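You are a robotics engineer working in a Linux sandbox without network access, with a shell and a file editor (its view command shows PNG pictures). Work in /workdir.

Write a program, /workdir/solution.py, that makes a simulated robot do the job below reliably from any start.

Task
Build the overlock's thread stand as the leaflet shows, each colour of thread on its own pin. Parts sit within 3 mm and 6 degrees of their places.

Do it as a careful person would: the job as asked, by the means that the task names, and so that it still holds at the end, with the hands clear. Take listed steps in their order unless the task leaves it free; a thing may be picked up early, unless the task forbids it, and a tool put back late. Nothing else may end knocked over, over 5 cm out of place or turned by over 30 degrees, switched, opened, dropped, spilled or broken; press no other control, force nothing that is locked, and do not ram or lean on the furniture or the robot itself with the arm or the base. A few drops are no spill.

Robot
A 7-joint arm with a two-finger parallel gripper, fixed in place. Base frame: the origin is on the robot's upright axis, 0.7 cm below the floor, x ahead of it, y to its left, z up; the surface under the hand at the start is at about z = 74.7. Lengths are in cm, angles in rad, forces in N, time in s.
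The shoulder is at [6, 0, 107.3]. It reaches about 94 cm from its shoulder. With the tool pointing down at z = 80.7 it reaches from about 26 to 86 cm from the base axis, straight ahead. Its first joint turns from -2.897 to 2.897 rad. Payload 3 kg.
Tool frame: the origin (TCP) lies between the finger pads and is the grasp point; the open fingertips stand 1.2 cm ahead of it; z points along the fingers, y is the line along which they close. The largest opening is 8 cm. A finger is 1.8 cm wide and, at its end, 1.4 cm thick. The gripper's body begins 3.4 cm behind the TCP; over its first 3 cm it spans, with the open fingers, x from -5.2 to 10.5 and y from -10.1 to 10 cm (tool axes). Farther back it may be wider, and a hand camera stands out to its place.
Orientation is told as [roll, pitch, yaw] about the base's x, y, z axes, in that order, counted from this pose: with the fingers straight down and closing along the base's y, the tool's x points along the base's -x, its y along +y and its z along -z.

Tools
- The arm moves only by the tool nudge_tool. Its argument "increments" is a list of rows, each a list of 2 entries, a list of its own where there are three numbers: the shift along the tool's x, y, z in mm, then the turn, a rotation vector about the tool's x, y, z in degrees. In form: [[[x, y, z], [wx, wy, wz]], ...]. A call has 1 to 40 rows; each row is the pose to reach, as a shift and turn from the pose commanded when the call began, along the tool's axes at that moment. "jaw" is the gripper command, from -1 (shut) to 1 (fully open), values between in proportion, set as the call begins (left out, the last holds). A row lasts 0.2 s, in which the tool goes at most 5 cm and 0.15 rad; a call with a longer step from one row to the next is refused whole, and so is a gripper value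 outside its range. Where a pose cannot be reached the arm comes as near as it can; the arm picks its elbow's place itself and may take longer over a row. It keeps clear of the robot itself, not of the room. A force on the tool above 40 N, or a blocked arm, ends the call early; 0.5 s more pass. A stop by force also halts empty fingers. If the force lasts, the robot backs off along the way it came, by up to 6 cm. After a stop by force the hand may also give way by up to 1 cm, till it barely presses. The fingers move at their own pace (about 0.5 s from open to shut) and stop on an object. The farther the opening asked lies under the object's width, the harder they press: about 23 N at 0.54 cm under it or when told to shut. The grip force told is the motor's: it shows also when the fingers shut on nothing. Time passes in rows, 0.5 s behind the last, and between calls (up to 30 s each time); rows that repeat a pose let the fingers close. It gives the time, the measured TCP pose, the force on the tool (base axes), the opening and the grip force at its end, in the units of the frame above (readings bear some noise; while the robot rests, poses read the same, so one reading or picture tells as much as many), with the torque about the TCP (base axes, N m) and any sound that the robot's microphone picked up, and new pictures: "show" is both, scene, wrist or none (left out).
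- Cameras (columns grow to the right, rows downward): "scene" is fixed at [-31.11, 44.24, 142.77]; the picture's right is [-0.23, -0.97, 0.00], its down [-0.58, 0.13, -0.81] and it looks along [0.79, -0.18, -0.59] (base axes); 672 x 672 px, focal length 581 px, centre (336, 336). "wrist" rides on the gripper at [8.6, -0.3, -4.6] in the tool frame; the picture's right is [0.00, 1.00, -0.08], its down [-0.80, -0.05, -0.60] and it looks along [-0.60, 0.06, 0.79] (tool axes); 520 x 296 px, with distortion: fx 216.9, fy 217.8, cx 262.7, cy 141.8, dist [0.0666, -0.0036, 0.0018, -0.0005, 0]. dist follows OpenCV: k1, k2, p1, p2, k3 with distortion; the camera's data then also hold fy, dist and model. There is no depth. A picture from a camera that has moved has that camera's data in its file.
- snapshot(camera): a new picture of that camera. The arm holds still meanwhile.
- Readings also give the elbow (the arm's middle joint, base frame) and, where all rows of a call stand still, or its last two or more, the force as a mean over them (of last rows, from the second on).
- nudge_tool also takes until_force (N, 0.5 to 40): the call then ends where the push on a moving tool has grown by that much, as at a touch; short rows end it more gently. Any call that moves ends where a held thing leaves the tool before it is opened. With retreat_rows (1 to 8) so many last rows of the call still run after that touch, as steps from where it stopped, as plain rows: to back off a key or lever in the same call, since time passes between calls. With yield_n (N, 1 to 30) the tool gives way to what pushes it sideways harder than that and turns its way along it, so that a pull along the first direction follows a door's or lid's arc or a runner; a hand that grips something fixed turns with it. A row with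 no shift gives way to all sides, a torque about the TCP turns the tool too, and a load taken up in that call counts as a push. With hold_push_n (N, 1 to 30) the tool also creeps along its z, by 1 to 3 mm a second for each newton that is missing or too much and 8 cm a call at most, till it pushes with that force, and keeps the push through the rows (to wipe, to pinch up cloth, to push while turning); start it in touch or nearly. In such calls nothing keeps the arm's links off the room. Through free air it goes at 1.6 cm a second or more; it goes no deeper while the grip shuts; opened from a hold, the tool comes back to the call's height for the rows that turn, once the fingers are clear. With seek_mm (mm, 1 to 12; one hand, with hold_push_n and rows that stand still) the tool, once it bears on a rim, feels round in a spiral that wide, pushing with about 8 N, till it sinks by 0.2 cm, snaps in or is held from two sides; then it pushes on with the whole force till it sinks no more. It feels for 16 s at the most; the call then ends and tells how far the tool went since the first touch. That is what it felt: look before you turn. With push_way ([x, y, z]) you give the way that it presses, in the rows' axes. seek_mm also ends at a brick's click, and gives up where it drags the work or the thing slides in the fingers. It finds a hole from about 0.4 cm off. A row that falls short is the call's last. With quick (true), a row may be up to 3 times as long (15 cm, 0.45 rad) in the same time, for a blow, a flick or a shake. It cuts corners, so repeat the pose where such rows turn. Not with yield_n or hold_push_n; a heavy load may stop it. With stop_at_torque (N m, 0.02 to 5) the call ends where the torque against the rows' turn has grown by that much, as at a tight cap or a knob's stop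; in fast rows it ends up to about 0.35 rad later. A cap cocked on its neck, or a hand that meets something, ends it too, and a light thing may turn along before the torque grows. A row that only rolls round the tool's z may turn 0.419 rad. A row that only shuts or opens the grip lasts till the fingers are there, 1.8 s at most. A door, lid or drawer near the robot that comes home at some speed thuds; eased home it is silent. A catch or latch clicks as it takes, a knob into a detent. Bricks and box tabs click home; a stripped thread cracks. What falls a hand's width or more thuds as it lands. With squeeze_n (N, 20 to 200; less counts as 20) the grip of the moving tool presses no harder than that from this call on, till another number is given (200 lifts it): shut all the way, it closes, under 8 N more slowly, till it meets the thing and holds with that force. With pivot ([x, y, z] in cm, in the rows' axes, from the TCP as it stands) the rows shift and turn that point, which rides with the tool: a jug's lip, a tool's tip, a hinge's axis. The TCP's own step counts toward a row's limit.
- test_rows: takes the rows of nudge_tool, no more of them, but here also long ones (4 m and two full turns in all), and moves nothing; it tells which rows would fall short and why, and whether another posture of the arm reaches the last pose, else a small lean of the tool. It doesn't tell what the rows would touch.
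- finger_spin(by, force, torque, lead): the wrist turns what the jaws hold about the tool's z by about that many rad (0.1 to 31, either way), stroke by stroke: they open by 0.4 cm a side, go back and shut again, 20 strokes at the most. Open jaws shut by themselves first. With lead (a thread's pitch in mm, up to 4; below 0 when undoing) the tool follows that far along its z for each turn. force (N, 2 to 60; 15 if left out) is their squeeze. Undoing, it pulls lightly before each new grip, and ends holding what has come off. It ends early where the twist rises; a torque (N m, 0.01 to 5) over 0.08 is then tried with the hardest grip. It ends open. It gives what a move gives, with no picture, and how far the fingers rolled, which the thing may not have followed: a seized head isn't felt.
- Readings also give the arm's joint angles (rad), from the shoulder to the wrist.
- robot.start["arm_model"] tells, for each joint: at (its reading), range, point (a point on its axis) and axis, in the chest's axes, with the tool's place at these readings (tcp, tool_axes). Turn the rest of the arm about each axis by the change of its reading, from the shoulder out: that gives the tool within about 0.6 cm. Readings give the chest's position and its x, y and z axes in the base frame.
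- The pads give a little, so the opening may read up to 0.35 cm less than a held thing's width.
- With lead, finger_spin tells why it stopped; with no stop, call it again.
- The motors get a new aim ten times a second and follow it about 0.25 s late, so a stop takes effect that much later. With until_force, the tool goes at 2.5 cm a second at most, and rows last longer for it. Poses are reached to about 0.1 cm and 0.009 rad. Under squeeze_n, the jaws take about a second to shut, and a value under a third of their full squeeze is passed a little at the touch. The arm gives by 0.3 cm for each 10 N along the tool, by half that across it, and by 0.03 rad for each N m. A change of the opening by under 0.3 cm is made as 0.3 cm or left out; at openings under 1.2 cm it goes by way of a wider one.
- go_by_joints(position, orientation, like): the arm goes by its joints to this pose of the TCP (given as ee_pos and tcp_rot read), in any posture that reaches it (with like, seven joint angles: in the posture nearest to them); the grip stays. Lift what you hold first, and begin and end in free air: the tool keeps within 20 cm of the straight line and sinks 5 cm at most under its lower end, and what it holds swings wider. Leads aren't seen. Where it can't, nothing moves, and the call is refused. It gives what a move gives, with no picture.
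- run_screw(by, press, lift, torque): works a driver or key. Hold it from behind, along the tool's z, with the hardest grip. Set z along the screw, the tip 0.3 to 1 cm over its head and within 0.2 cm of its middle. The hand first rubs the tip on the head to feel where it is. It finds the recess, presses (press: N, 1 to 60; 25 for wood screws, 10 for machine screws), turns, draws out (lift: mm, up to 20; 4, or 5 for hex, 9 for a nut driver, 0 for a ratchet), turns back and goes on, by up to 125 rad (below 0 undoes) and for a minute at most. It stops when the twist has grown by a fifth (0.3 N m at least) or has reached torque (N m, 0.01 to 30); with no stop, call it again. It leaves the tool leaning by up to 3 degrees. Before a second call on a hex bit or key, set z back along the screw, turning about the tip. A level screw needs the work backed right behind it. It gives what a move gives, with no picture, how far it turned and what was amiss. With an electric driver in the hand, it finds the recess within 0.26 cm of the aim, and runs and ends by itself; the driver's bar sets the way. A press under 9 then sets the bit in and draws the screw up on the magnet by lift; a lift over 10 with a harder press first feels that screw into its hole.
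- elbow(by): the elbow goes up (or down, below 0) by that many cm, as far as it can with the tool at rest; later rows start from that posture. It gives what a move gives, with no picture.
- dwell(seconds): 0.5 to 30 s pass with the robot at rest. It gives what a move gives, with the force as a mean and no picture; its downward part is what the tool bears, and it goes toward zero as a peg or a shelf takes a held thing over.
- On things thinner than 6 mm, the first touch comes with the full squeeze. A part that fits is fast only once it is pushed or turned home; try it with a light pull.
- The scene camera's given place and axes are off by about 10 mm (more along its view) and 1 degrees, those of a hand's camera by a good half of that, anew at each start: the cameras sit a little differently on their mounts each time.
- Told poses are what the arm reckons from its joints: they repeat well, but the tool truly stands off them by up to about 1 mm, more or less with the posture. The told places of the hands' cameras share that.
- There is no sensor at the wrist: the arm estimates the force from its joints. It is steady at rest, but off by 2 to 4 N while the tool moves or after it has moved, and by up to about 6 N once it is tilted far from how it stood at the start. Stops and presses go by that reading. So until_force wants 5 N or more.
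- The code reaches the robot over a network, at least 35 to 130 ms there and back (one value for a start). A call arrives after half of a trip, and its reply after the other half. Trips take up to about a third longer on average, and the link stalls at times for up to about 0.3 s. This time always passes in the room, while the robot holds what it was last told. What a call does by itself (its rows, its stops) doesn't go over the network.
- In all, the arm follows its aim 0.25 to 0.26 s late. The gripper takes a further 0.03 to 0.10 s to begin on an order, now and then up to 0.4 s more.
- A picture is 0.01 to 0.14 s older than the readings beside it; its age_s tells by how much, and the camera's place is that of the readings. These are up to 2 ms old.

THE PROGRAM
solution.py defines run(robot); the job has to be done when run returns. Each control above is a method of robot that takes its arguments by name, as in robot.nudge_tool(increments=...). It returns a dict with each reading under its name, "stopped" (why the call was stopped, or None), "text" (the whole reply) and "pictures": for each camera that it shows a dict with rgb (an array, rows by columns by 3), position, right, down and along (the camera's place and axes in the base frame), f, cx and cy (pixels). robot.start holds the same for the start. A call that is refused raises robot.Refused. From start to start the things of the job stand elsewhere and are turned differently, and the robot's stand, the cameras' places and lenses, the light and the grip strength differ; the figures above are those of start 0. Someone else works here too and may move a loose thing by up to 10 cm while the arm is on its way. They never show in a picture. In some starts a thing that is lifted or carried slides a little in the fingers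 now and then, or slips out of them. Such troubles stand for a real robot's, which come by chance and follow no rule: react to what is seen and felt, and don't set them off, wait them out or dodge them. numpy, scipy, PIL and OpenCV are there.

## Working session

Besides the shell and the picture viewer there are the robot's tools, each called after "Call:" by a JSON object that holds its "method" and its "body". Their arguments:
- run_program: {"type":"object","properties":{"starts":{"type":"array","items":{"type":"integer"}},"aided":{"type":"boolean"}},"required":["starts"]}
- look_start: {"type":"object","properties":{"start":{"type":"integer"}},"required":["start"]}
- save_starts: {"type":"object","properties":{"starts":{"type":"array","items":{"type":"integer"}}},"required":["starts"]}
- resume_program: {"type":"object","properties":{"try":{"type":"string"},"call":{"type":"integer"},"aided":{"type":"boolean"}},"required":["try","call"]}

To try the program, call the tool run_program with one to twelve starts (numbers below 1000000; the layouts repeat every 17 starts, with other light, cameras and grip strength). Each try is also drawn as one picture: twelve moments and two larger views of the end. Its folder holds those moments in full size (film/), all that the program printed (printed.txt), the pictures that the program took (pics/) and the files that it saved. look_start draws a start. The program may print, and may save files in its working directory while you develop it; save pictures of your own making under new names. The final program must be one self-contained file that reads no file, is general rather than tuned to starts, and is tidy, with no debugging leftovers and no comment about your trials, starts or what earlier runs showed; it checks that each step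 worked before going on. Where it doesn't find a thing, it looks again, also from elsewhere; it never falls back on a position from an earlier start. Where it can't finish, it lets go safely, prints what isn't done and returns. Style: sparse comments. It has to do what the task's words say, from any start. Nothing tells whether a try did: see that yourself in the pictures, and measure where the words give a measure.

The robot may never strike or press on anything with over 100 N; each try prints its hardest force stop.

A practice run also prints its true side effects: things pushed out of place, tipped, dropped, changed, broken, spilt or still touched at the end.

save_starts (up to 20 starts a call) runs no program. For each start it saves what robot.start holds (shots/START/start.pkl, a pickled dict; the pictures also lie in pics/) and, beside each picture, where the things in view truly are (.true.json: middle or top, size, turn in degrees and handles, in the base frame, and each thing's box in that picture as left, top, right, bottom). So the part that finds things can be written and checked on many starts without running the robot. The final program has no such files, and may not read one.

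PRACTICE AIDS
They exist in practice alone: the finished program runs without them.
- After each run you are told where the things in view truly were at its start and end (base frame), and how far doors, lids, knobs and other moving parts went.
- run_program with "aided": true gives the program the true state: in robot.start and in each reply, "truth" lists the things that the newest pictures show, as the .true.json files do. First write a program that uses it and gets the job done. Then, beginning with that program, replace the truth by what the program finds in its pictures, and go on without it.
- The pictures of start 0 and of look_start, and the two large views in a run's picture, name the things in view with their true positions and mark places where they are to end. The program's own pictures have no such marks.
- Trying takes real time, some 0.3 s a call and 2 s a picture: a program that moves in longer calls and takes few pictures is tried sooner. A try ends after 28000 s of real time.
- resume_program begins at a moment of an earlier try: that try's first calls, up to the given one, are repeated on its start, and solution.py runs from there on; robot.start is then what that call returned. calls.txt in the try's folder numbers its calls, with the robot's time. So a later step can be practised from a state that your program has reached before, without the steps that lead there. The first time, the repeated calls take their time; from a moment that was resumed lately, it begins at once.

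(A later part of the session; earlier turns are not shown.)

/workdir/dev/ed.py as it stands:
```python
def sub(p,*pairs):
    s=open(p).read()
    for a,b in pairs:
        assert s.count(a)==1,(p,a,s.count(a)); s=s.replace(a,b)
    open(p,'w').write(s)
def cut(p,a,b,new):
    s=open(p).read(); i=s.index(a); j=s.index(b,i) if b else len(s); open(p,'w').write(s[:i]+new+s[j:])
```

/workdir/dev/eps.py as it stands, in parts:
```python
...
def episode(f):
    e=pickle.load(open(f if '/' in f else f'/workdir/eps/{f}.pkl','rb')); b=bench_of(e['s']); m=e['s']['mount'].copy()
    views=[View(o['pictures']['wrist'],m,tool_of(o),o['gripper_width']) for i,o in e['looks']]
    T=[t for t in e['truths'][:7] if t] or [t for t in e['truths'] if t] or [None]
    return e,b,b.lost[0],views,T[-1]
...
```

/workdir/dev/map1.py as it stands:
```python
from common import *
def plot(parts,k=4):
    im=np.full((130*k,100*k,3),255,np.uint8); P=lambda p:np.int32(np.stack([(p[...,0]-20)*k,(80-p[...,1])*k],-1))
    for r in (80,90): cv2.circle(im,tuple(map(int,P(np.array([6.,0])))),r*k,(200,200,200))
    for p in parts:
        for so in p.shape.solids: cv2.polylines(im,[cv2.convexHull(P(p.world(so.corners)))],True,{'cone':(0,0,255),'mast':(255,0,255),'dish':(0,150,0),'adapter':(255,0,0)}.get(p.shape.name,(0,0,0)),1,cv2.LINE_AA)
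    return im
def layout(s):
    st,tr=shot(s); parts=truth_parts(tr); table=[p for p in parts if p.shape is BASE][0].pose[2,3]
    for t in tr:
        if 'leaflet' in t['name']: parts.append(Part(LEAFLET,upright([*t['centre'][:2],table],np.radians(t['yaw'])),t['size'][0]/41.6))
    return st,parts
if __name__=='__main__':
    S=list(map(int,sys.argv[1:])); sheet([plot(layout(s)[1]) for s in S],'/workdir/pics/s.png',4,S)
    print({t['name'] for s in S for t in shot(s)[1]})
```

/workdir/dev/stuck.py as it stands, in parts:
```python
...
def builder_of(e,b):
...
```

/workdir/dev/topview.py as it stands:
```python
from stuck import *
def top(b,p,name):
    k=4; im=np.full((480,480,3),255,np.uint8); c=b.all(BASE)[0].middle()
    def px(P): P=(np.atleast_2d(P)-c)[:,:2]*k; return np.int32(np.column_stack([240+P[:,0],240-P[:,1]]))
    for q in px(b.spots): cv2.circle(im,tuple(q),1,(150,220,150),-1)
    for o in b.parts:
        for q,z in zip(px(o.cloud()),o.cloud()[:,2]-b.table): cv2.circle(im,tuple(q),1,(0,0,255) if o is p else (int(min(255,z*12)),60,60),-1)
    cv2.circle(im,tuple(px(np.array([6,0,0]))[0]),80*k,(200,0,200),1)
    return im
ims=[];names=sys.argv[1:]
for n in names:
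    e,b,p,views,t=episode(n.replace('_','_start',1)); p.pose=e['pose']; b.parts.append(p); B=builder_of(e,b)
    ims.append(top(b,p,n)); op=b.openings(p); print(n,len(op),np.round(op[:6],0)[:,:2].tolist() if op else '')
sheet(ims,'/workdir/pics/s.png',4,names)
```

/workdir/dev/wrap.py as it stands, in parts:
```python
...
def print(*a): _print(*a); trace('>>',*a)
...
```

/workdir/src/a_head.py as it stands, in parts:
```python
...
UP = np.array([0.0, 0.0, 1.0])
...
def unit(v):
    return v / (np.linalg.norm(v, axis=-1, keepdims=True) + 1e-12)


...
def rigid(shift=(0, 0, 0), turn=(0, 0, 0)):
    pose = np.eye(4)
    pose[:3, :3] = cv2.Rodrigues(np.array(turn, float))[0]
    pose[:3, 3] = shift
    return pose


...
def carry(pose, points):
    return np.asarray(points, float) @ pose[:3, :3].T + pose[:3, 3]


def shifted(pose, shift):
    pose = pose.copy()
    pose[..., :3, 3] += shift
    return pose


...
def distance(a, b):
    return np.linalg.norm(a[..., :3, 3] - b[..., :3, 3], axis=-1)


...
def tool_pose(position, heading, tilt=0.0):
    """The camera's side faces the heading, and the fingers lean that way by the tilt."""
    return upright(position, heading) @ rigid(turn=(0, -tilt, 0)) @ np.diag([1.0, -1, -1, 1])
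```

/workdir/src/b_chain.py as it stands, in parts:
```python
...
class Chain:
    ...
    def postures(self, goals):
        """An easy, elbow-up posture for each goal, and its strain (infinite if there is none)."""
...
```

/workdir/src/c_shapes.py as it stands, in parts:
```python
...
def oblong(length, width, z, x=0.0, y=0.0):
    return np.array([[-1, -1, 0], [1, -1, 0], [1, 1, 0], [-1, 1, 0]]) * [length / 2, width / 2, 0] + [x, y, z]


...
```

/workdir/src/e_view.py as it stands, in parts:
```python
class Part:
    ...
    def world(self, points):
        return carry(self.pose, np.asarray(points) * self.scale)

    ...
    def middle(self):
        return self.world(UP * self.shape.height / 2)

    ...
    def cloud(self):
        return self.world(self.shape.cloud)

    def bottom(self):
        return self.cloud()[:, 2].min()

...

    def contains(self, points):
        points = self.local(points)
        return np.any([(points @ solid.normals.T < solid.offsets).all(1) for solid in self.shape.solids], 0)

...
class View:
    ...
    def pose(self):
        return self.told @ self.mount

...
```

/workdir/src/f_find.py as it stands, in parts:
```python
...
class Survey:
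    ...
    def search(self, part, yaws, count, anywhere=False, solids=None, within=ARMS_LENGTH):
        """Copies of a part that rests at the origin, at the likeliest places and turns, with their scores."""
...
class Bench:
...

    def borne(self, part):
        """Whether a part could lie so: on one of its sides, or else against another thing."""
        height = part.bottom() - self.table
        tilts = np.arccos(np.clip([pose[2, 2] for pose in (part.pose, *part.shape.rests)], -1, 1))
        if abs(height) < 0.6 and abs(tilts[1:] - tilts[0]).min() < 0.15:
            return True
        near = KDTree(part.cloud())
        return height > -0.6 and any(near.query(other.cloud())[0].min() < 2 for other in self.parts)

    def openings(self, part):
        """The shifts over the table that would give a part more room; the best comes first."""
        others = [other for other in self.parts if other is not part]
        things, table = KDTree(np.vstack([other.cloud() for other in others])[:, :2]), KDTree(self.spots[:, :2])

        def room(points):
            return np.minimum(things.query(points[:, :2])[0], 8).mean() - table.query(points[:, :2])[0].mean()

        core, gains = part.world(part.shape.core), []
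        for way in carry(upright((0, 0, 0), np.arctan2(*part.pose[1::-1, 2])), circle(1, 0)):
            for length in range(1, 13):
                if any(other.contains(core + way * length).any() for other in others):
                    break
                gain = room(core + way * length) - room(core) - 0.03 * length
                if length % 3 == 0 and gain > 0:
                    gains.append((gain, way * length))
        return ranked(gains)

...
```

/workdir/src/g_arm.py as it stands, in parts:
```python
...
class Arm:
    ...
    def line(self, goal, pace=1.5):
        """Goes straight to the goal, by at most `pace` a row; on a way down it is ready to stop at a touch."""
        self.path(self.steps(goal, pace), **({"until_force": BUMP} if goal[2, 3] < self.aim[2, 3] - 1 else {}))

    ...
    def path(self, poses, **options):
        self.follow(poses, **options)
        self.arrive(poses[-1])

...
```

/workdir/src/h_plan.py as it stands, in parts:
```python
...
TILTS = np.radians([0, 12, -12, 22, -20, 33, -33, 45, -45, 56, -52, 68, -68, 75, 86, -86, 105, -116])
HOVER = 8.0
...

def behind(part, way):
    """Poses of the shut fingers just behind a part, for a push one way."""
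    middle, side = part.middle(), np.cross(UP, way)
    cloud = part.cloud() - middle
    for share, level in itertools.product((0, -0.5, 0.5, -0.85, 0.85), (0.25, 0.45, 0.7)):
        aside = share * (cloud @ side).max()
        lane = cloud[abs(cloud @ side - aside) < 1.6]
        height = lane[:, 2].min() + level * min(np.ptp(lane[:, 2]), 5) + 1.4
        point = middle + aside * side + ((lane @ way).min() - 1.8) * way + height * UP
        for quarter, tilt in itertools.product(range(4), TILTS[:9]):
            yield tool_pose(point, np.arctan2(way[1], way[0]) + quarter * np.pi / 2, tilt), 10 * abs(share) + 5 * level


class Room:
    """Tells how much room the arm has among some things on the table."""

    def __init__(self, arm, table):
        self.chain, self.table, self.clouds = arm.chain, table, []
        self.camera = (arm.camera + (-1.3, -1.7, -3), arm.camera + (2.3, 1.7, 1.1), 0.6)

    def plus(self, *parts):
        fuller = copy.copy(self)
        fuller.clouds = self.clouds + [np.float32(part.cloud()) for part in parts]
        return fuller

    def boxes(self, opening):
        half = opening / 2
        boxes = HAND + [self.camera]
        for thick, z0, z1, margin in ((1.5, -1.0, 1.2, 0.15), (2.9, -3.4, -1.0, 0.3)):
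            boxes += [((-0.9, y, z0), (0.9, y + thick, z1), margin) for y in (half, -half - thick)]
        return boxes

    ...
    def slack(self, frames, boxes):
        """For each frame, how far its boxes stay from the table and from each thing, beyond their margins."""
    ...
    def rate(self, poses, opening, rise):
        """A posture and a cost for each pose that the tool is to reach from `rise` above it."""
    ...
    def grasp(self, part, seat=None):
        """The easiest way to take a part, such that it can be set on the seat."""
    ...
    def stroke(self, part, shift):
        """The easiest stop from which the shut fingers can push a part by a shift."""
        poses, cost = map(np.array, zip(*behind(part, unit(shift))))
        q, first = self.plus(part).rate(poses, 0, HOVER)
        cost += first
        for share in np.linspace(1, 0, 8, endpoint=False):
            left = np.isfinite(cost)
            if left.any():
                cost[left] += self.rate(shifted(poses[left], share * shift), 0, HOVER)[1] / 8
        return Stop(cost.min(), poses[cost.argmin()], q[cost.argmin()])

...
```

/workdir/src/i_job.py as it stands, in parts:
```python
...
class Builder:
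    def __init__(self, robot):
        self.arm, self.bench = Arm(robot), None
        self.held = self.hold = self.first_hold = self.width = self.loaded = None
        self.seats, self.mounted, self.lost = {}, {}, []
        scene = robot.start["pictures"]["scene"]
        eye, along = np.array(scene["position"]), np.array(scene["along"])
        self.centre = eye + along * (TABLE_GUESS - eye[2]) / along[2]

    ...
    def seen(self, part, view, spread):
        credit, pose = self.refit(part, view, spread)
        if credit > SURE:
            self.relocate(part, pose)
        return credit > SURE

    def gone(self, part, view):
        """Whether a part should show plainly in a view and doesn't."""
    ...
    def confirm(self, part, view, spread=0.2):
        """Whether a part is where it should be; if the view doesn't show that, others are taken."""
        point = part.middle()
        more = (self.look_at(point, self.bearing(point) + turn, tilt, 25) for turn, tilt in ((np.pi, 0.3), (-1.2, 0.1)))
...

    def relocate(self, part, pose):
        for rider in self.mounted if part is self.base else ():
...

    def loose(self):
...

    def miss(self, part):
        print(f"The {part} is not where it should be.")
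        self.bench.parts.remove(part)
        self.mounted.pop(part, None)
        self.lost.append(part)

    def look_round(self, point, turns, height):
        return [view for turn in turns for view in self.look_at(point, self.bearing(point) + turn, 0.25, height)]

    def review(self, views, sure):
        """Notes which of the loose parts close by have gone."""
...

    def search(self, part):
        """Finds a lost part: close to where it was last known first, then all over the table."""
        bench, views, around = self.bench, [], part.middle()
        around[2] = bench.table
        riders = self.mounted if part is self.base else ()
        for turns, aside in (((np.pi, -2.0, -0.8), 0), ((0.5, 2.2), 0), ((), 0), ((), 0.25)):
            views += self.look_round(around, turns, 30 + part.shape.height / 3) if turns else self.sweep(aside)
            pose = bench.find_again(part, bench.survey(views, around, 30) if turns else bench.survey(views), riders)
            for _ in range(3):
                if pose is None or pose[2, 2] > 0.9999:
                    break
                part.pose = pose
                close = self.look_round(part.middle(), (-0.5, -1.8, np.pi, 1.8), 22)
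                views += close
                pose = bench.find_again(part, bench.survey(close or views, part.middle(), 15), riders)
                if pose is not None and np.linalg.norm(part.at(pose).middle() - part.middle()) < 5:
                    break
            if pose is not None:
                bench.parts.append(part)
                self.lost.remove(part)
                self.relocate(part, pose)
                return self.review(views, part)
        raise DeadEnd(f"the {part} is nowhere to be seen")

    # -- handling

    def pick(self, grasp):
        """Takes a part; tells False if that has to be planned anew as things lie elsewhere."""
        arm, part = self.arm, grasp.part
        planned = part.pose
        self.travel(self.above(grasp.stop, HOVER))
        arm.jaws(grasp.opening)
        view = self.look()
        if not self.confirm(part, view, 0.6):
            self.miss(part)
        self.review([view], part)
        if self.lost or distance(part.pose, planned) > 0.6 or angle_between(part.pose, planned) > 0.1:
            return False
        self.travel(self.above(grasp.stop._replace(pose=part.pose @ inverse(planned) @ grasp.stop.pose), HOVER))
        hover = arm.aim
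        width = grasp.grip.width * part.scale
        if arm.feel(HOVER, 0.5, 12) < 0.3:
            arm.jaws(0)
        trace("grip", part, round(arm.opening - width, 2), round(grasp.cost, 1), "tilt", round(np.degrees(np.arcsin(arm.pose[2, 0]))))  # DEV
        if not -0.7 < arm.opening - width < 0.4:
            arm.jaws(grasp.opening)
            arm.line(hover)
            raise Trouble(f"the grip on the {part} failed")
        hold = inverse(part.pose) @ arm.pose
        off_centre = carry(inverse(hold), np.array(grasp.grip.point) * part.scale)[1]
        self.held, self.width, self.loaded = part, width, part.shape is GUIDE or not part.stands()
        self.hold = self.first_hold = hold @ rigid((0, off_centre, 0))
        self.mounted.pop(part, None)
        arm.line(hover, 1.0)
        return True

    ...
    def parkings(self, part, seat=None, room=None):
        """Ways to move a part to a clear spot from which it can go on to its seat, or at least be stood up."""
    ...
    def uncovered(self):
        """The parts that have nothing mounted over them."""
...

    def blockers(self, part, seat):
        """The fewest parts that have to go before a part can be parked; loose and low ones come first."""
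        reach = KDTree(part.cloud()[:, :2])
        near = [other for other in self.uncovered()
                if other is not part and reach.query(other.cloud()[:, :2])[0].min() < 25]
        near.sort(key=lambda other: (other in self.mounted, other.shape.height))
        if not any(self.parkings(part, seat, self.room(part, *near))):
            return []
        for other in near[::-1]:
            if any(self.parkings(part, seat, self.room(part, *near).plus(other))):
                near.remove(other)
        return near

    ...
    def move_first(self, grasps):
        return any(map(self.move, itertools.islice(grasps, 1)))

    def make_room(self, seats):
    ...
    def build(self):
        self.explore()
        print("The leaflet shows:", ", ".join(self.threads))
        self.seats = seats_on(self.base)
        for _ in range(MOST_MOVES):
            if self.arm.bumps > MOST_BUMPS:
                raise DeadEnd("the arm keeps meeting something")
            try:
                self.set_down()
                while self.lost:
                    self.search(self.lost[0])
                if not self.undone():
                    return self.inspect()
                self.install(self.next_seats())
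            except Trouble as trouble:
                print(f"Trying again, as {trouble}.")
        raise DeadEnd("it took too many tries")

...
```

View /workdir/pics/s.png

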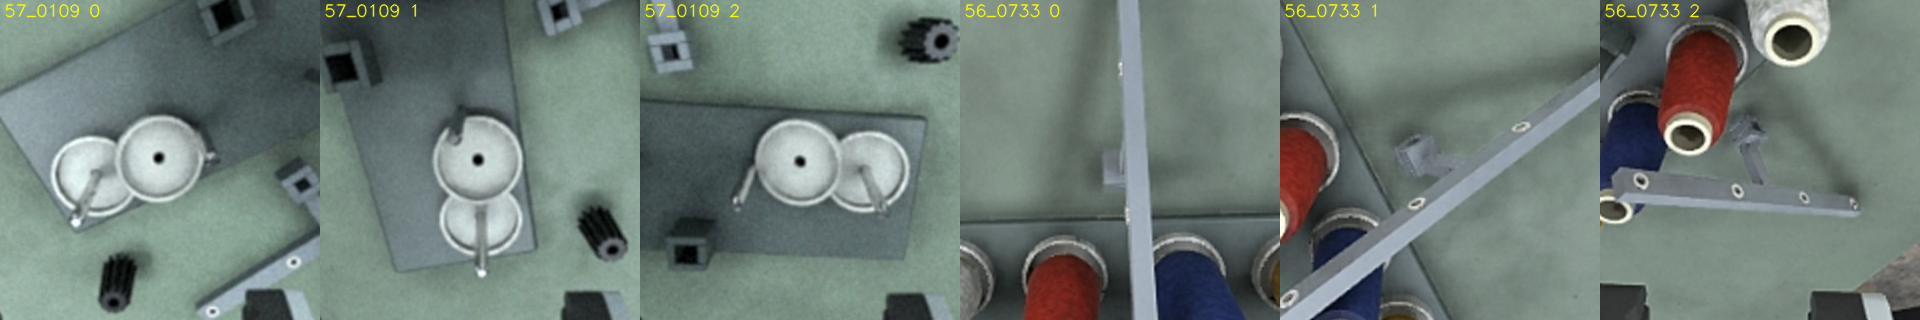

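```bash
cd /workdir; python - <<'E'
import sys; sys.path.insert(0,'dev')
from ed import sub,cut
cut('src/f_find.py','    def borne(self','    def openings','''    def rests(self, part):
        """Whether a part rests on the table with one of its sides."""
        tilts = np.arccos(np.clip([pose[2, 2] for pose in (part.pose, *part.shape.rests)], -1, 1))
        return abs(part.bottom() - self.table) < 0.6 and abs(tilts[1:] - tilts[0]).min() < 0.15

    def borne(self, part):
        """Whether a part could lie so: on one of its sides, or else against another thing."""
        return self.rests(part) or part.bottom() > self.table - 0.6 and bool(part.neighbours(self.parts, 2))

''')
sub('src/e_view.py',('''    def contains(self, points):
''','''    def neighbours(self, others, within):
        tree = KDTree(self.cloud())
        return [other for other in others if other is not self and tree.query(other.cloud())[0].min() < within]

    def contains(self, points):
'''))
sub('src/i_job.py',('''        reach = KDTree(part.cloud()[:, :2])
        near = [other for other in self.uncovered()
                if other is not part and reach.query(other.cloud()[:, :2])[0].min() < 25]
''','''        near = part.neighbours(self.uncovered(), 25)
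'''),
('''        self.mounted.pop(part, None)
        arm.line(hover, 1.0)
''','''        self.mounted.pop(part, None)
        for leaner in itertools.filterfalse(self.bench.rests, part.neighbours(self.loose(), 2)):
            self.miss(leaner)
        arm.line(hover, 1.0)
'''),
('''        return any(map(self.move, itertools.islice(grasps, 1)))
''','''        self.find_lost()
        return any(map(self.move, itertools.islice(grasps, 1)))
'''),
('''                while self.lost:
                    self.search(self.lost[0])
''','''                self.find_lost()
'''),
('''    # -- handling
''','''    def find_lost(self):
        while self.lost:
            self.search(self.lost[0])

    # -- handling
'''),
('''        print(f"The {part} is not where it should be.")
''','''        print(f"The {part} has to be found again.")
'''),
('''        if not self.confirm(part, view, 0.6):
            self.miss(part)
''','''        if not self.confirm(part, view, 0.6) and part is not self.unmoved:
            self.miss(part)
        self.unmoved = None
'''),
('''        bench, views, around = self.bench, [], part.middle()
''','''        bench, views, around, before = self.bench, [], part.middle(), part.pose
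'''),
('''                self.relocate(part, pose)
                return self.review(views, part)
''','''                self.relocate(part, pose)
                self.unmoved = part if distance(pose, before) < 0.3 else None
                return self.review(views, part)
'''),
('''        self.seats, self.mounted, self.lost = {}, {}, []
''','''        self.base = self.threads = self.unmoved = None
        self.seats, self.mounted, self.lost = {}, {}, []
'''))
E
sleep 240; grep -B4 -E "DEAD|LOOP|Error" /tmp/s1.txt | cut -c1-140; grep -c "base axes" /tmp/s1.txt; grep took /tmp/s1.txt; pgrep -fa stuck
```

```text
9
  took 21
```

```bash
cd /workdir/dev; (timeout 1500 python stuck.py 016_,017_ > /tmp/s1.txt 2>&1 &) ; (timeout 1500 python stuck.py 018_,019_ > /tmp/s2.txt 2>&1 &); for i in $(seq 56); do sleep 10; pgrep -f stuck.py >/dev/null || break; done; cat /tmp/s1.txt /tmp/s2.txt | awk '/base axes|NOT FOUND/{h=$0; n=0} /move|shove/{n++} /DEAD|LOOP|Error|took/{print h" -> "n" moves "$0}' | cut -c1-150; cat /tmp/s1.txt /tmp/s2.txt | grep -c "base axes"; pgrep -fa stuck.py
```

```text
016_start20_0395 mast 102 in base axes [-5.7  4.8  4. ] -> 6 moves   took 24
017_start26_0074 dish 14 in base axes [-14.5  -9.9   1.4] -> 2 moves   DEAD the dish can't be reached
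017_start26_0597 mast 90 in base axes [-1.7 10.8  0.6] -> 0 moves   DEAD the mast can't be reached
017_start28_0198 adapter 94 in base axes [  4.8 -24.3   1.3] -> 4 moves   took 30
017_start28_0754 mast 90 in base axes [28.3  3.4  0.6] -> 0 moves   DEAD the mast can't be reached
017_start30_0309 adapter 94 in base axes [ 19.9 -12.    1.3] -> 4 moves   took 32
017_start34_0293 adapter 94 in base axes [-7.8  9.8  1.2] -> 3 moves   DEAD the adapter can't be reached
017_start36_0470 yellow cone 94 in base axes [-7.1 10.2  2.2] -> 1 moves   DEAD the yellow cone can't be reached
019_start49_0169 dish 51 in base axes [2.3 8.  2.6] -> 0 moves   DEAD the dish can't be reached
019_start49_0178 dish 51 in base axes [2.3 7.9 2.7] -> 0 moves   DEAD the dish can't be reached
019_start49_0323 adapter 94 in base axes [  4.4 -30.6   1.3] -> 4 moves   took 21
019_start50_0576 red cone 94 in base axes [ 7.9 14.4  2.2] -> 0 moves   DEAD the red cone can't be reached
019_start50_0586 red cone 94 in base axes [ 7.9 14.4  2.2] -> 0 moves   DEAD the red cone can't be reached
019_start52_0660 mast 90 in base axes [12.4  5.   2.1] -> 1 moves   DEAD the mast can't be reached
019_start52_0680 mast 90 in base axes [12.1  5.1  2. ] -> 0 moves   DEAD the mast can't be reached
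019_start52_0686 mast 90 in base axes [12.2  5.   2.1] -> 0 moves   DEAD the mast can't be reached
019_start54_0384 white cone 94 in base axes [10.2 -4.2  3. ] -> 0 moves   DEAD the white cone can't be reached
019_start57_0103 dish 13 in base axes [-7.2 -2.4  2.5] -> 1 moves   DEAD the dish can't be reached
019_start57_0109 dish 13 in base axes [-7.2 -2.4  2.5] -> 0 moves   DEAD the dish can't be reached
120
8718 timeout 1500 python stuck.py 018_,019_
```

```bash
cd /workdir/dev; python topview.py 017_28_0754 019_52_0680 017_26_0597 017_34_0293 017_36_0470 019_50_0586 019_54_0384 019_49_0178 | cut -c1-200
```

```text
017_28_0754 19 [[2.0, -6.0], [8.0, -9.0], [-0.0, -3.0], [-1.0, -3.0], [-2.0, -2.0], [3.0, -9.0]]
019_52_0680 11 [[2.0, -12.0], [1.0, -9.0], [5.0, -8.0], [-3.0, -12.0], [-2.0, -9.0], [3.0, -5.0]]
017_26_0597 13 [[-10.0, 7.0], [-7.0, 5.0], [-3.0, -1.0], [-3.0, -2.0], [-5.0, 3.0], [-1.0, -3.0]]
017_34_0293 18 [[-10.0, 6.0], [7.0, -10.0], [5.0, -7.0], [8.0, -5.0], [5.0, -3.0], [10.0, -6.0]]
017_36_0470 12 [[-4.0, 11.0], [-3.0, 8.0], [-3.0, 1.0], [-3.0, 0.0], [-2.0, 6.0], [-3.0, -1.0]]
019_50_0586 14 [[1.0, -9.0], [-2.0, -6.0], [1.0, -6.0], [1.0, -12.0], [-4.0, -5.0], [-2.0, -2.0]]
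019_54_0384 0 
019_49_0178 5 [[-10.0, 7.0], [-7.0, 5.0], [2.0, -2.0], [-5.0, 4.0], [-3.0, 1.0]]
```

View /workdir/pics/s.png

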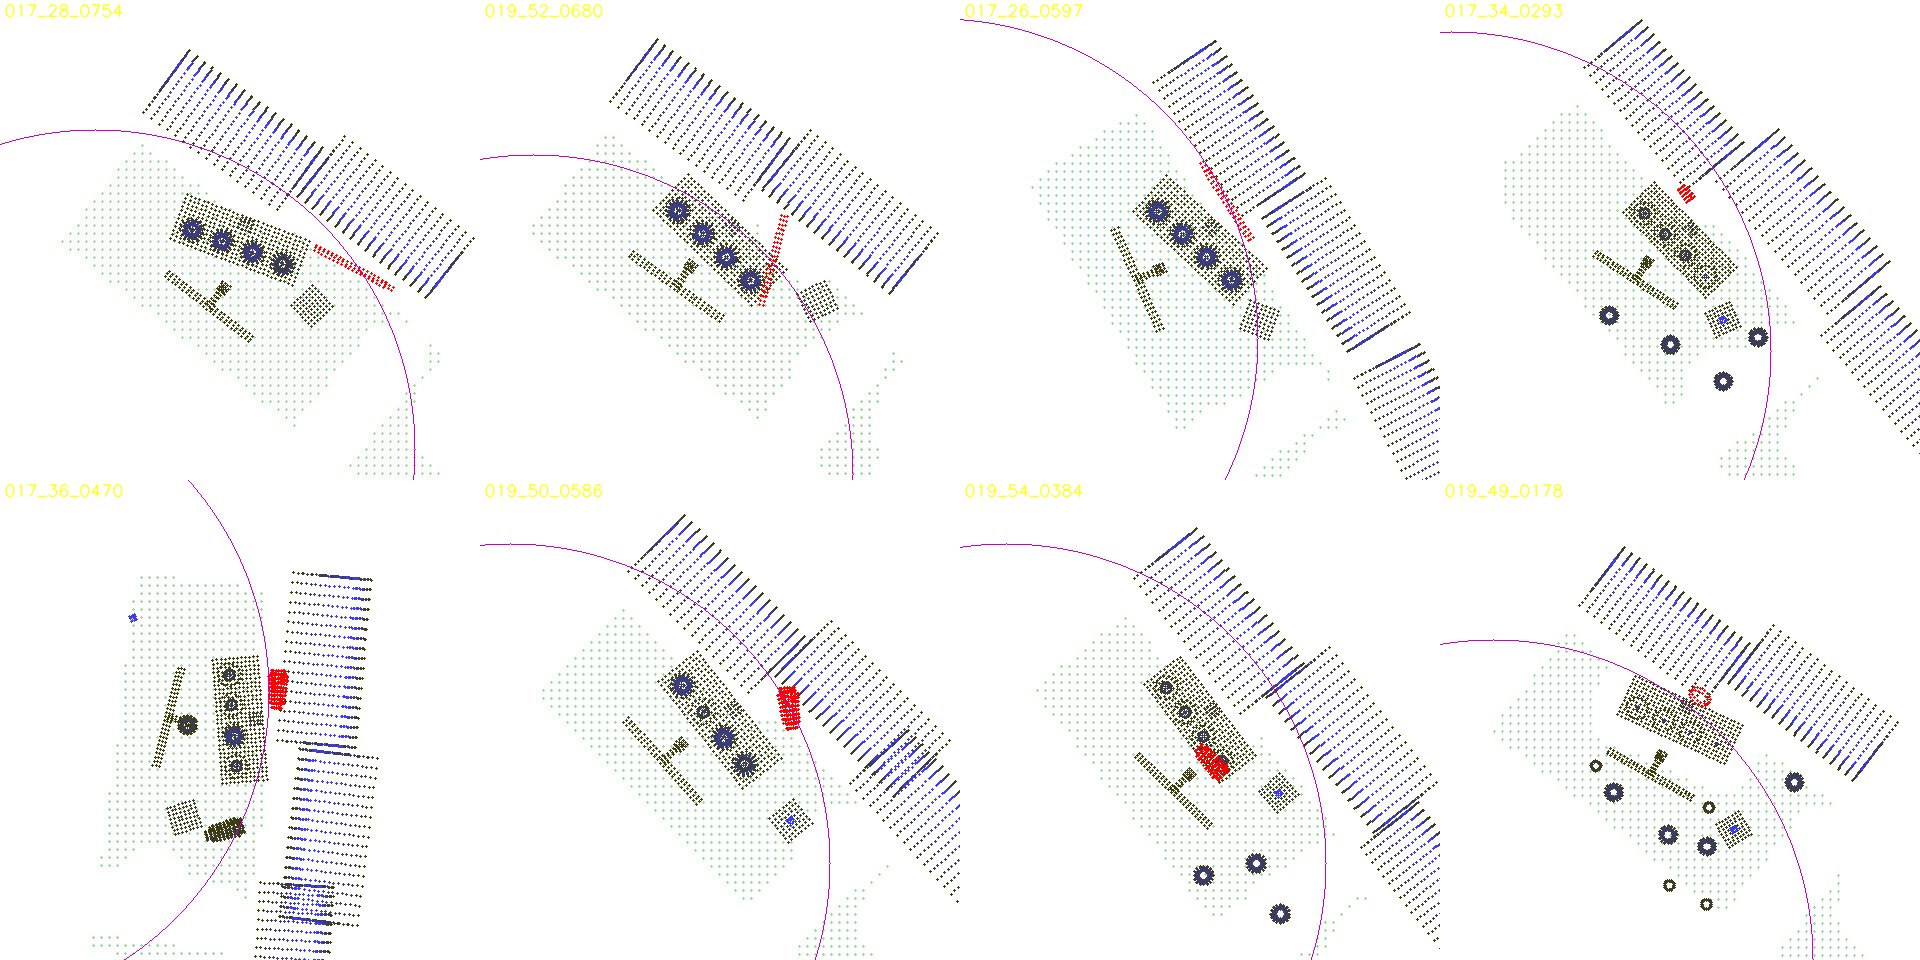

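```bash
cd /workdir/dev; cat > t.py <<'E'
from stuck import *
for n in sys.argv[1:]:
    e,b,p,views,t=episode(n.replace('_','_start',1)); p.pose=e['pose']; b.parts.append(p); B=builder_of(e,b)
    others=[o for o in b.parts if o is not p]; names=['table']+[str(o) for o in others]; room=B.room(p)
    print(n,'r',[np.hypot(*(p.world((0,0,z))-B.arm.chain.shoulder)[:2]).round() for z in (0,p.shape.height)],'bottom',p.bottom()-b.table,'y axis',p.pose[:3,1])
    R0=Room(B.arm,b.table); print(' grasp alone',R0.grasp(p).cost,'blocked by',[str(o) for o in p.neighbours(others,25) if np.isinf(R0.plus(o).grasp(p).cost)])
    near=p.neighbours(B.uncovered(),25); r=B.room(p,*near); g=r.grasp(p); print(' without near',g.cost,g.grip,any(B.parkings(p,B.seats[p.shape][0],r)),[str(o) for o in B.blockers(p,B.seats[p.shape][0])])
    for shift in b.openings(p)[:4]:
        poses,c=map(np.array,zip(*behind(p,unit(shift)))); q,st=room.chain.postures(poses); ok=np.isfinite(st)
        sl=room.plus(p).slack(poses[ok],room.boxes(0)); print(' ',shift.round(),ok.sum(),'free',(sl.min(1)>=0).sum(),collections.Counter((names+['self'])[i] for i in sl.argmin(1)[sl.min(1)<0]),np.isfinite(room.plus(p).rate(poses,0,HOVER)[1]).sum())
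E
python t.py 017_28_0754 019_52_0680 019_50_0586 019_54_0384| sed 's/np.float64//g'
```

```text
017_28_0754 r [(75.0), (84.0)] bottom -0.08440277473863489 y axis [0.471 0.882 0.   ]
 grasp alone 3.598457599593707 blocked by ['leaflet']
 without near inf None False []
  [ 2. -6.  0.] 213 free 0 Counter({'leaflet': 130, 'white cone': 50, 'table': 26, 'dish': 3, 'base': 2, 'self': 2}) 0
  [ 8. -9.  0.] 275 free 0 Counter({'leaflet': 175, 'white cone': 67, 'table': 28, 'base': 5}) 0
  [-0. -3.  0.] 178 free 0 Counter({'leaflet': 123, 'table': 33, 'white cone': 22}) 0
  [-1. -3.  0.] 189 free 1 Counter({'leaflet': 127, 'table': 34, 'white cone': 18, "mast's block": 9}) 0
019_52_0680 r [(90.0), (71.0)] bottom 1.392457048030522 y axis [ 0.968 -0.25   0.   ]
 grasp alone 3.461809980306171 blocked by ['base', 'white cone']
 without near inf None False []
  [  2. -12.   0.] 159 free 0 Counter({'white cone': 103, 'red cone': 41, 'base': 7, 'table': 5, 'self': 3}) 0
  [ 1. -9.  0.] 159 free 0 Counter({'white cone': 103, 'red cone': 41, 'base': 7, 'table': 5, 'self': 3}) 0
  [ 5. -8.  0.] 225 free 0 Counter({'white cone': 158, 'red cone': 48, 'table': 12, 'base': 7}) 0Traceback (most recent call last):
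  File "/workdir/dev/t.py", line 10, in <module>
    sl=room.plus(p).slack(poses[ok],room.boxes(0)); print(' ',shift.round(),ok.sum(),'free',(sl.min(1)>=0).sum(),collections.Counter((names+['self'])[i] for i in sl.argmin(1)[sl.min(1)<0]),np.isfinite(room.plus(p).rate(poses,0,HOVER)[1]).sum())
  File "/workdir/src/h_plan.py", line 81, in slack
    least, most = corners.min((0, 1, 2)) - 8, corners.max((0, 1, 2)) + 8
                  ~~~~~~~~~~~^^^^^^^^^^^
    return umr_minimum(a, axis, None, out, keepdims, initial, where)
ValueError: zero-size array to reduction operation minimum which has no identity
```

```bash
cd /workdir; python - <<'E'
import sys; sys.path.insert(0,'dev')
from ed import sub,cut
cut('src/h_plan.py','def behind(','class Room','''def behind(part, way, outward):
    """Poses of the shut fingers just behind a part, for a push one way, each with a cost."""
    middle, side = part.middle(), np.cross(UP, way)
    cloud, headings = part.cloud() - middle, np.arctan2(way[1], way[0]) + np.arange(12) * np.pi / 6
    turns = [tool_pose((0, 0, 0), heading, tilt) for heading in headings[::3] for tilt in TILTS[1:9]]
    turns += [rigid(turn=np.cross(outward, UP) * lean) @ tool_pose((0, 0, 0), heading)
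              for heading in headings for lean in (0, 0.2, 0.4, 0.6)]
    for share, level in itertools.product((0, -0.5, 0.5, -0.85, 0.85), (0.25, 0.45, 0.7)):
        aside = share * (cloud @ side).max()
        lane = cloud[abs(cloud @ side - aside) < 1.8]
        height = lane[:, 2].min() + level * min(np.ptp(lane[:, 2]), 5)
        for turn in turns:
            tips, slant = carry(turn, oblong(1.8, 3.0, 1.2)), turn[:3, 2] @ way / turn[2, 2]
            back = (lane @ way - max(slant, 0) * (lane[:, 2] - height)).min() - (tips @ way).max() - 0.7
            point = middle + aside * side + back * way + (height - tips[:, 2].min()) * UP
            yield shifted(turn, point), 10 * abs(share) + 5 * level


''')
sub('src/h_plan.py',('''        poses, cost = map(np.array, zip(*behind(part, unit(shift))))
''','''        outward = unit((part.middle() - self.chain.shoulder) * [1, 1, 0])
        poses, cost = map(np.array, zip(*behind(part, unit(shift), outward)))
'''))
E
cd dev; pkill -f stuck.py; (timeout 560 python stuck.py 017_start28_0754,019_start52_0680,017_start26_0597,017_start34_0293,019_start57_0109 > /tmp/s1.txt 2>&1 &); timeout 560 python stuck.py 017_start36_0470,019_start50_0586,019_start54_0384,019_start49_0178 > /tmp/s2.txt 2>&1;  for i in $(seq 30); do pgrep -f stuck.py >/dev/null || break; sleep 10; done; cat /tmp/s1.txt /tmp/s2.txt
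```

```text
017_start26_0597 mast 90 in base axes [-1.7 10.8  0.6]
  DEAD the mast can't be reached
017_start28_0754 mast 90 in base axes [28.3  3.4  0.6]
  shove [-2.6  1.4  0. ] cost 9.8 z [ 0.3  0.2 -0.9] at [11.4 -6.1  2. ] axis [ 0.9 -0.5 -0. ]
  DEAD the mast can't be reached
017_start34_0293 adapter 94 in base axes [-7.8  9.8  1.2]
  shove [ 3.6 -4.8  0. ] cost 20.1 z [ 0.5  0.3 -0.8] at [-3.   2.9  2.2] axis [-0.6  0.8 -0.1]
  shove [ 5.2 -3.   0. ] cost 11.2 z [ 0.2  0.1 -1. ] at [-4.   2.4  2. ] axis [-0.6  0.8 -0.1]
  DEAD the adapter can't be reached
019_start52_0680 mast 90 in base axes [12.1  5.1  2. ]
  DEAD the mast can't be reached
019_start57_0109 dish 13 in base axes [-7.2 -2.4  2.5]
  shove [-2.3 -1.9  0. ] cost 8.5 z [-0.4 -0.3 -0.8] at [3.9 3.2 1.1] axis [ 0.1 -0.2  1. ]
  move dish cost 6.4 (0, 0, 1.0) z [ 0.1 -0.1 -1. ] up 1.0 SEAT
017_start36_0470 yellow cone 94 in base axes [-7.1 10.2  2.2]
  shove [-2.2 -2.   0. ] cost 20.2 z [ 0.4  0.  -0.9] at [2.4 6.8 2.8] axis [-0.1 -1.  -0.1]
  DEAD the yellow cone can't be reached
019_start49_0178 dish 51 in base axes [2.3 7.9 2.7]
  shove [ 2.4 -1.8  0. ] cost 11.5 z [ 0.3  0.4 -0.8] at [-4.   2.9  2.5] axis [ 0.5  0.7 -0.6]
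  shove [ 2.9 -0.7  0. ] cost 21.2 z [ 0.4  0.4 -0.8] at [-4.8  2.3  2.9] axis [ 0.5  0.7 -0.6]
  shove [ 2.9 -0.7  0. ] cost 13.5 z [ 0.   0.2 -1. ] at [-5.   0.2  2.2] axis [ 0.5  0.7 -0.6]
  shove [3.  0.4 0. ] cost 14.6 z [ 0.3  0.3 -0.9] at [-4.9 -2.   2.5] axis [ 0.5  0.7 -0.6]
  DEAD the dish can't be reached
019_start50_0586 red cone 94 in base axes [ 7.9 14.4  2.2]
  shove [-2.9  0.8  0. ] cost 17.8 z [ 0.2  0.1 -1. ] at [ 4.  -5.7  2. ] axis [ 0.1 -1.  -0.1]
  DEAD the red cone can't be reached
019_start54_0384 white cone 94 in base axes [10.2 -4.2  3. ]
  DEAD the white cone can't be reached
```

```bash
cd /workdir; wc -l src/*.py; cat dev/final.sh; cat dev/build.sh; cat dev/ev.sh
```

```text
   90 src/a_head.py
   71 src/b_chain.py
  164 src/c_shapes.py
   80 src/d_dims.py
  274 src/e_view.py
  408 src/f_find.py
   94 src/g_arm.py
  218 src/h_plan.py
  583 src/i_job.py
 1982 total
#!/bin/bash
# the stripped build
cd /workdir; cat src/*.py | grep -v '# DEV$' | python -c "
import sys,re
s=sys.stdin.read()
s=s.replace('''        except Trouble as trouble:
            if self.still_held():''','''        except Trouble:
            if self.still_held():''')
s=re.sub(r'\n{4,}','\n\n\n',s)
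open('solution.py','w').write(s)"
python -m py_compile solution.py; wc -l solution.py; grep -n 'trace\|DEV\|truth' solution.py; awk 'length>120{print FNR": "length}' solution.py | tr '\n' ' '; python -m pyflakes solution.py 2>/dev/null
#!/bin/bash
# build.sh [extra files]: dev build
cd /workdir; cat src/*.py "$@" > solution.py; python -m py_compile solution.py; wc -l solution.py
#!/bin/bash
# ev.sh RUN [pattern]: the notable events
grep -E "STOP|>> (DROP|SKIP|UNRE|SHOVE|TROUBLE|Try|Stop)|REFUS|found.*err|grip.*tilt|Error" /workdir/runs/$1/log.txt | grep -vE "TROUBLE dropped|grip .* -?0\.[01][0-9]* [0-4]\.[0-9] tilt" | sed -E 's/found (.*) \[.*\] ([0-9.]+) [0-9]+ \|/found \1 \2/; s/err \[ *-?0\.[01]?[0-9]? +-?0\.[01]?[0-9]? +-?0\.[01]?[0-9]? *\]/ok/' | grep -E "${2:-.}" | cut -c1-150
```

```bash
cd /workdir/dev; timeout 550 python plan2.py 1 2 5 15 2>&1 | tail -60
```

```text
1 d3 d3 d3 d3 a3 a2 a3 a4 c6/33 c1 c1 c1 m1/-20 g6/-20g0 8
2 d2 d3 d2 d3/12 a2g1 a3g1 a5/12g1 PARKm0 a4/-20g1 c1/12 c1 c1 c3/-20 m0 g4/-12g0 22
5 d3 d3 d4 d4 a2 a2 a2 a3g1 c1 c1 c1/-12 PARKm0 c4/-20 m0 g6/-20g0 17
15 d2 d3 d3 d2 a2g1 a3g1 a2g1 a6/-12g1 c14/68 c2 c2/-12 c2/-12 m0 g5/-20g0 7
```

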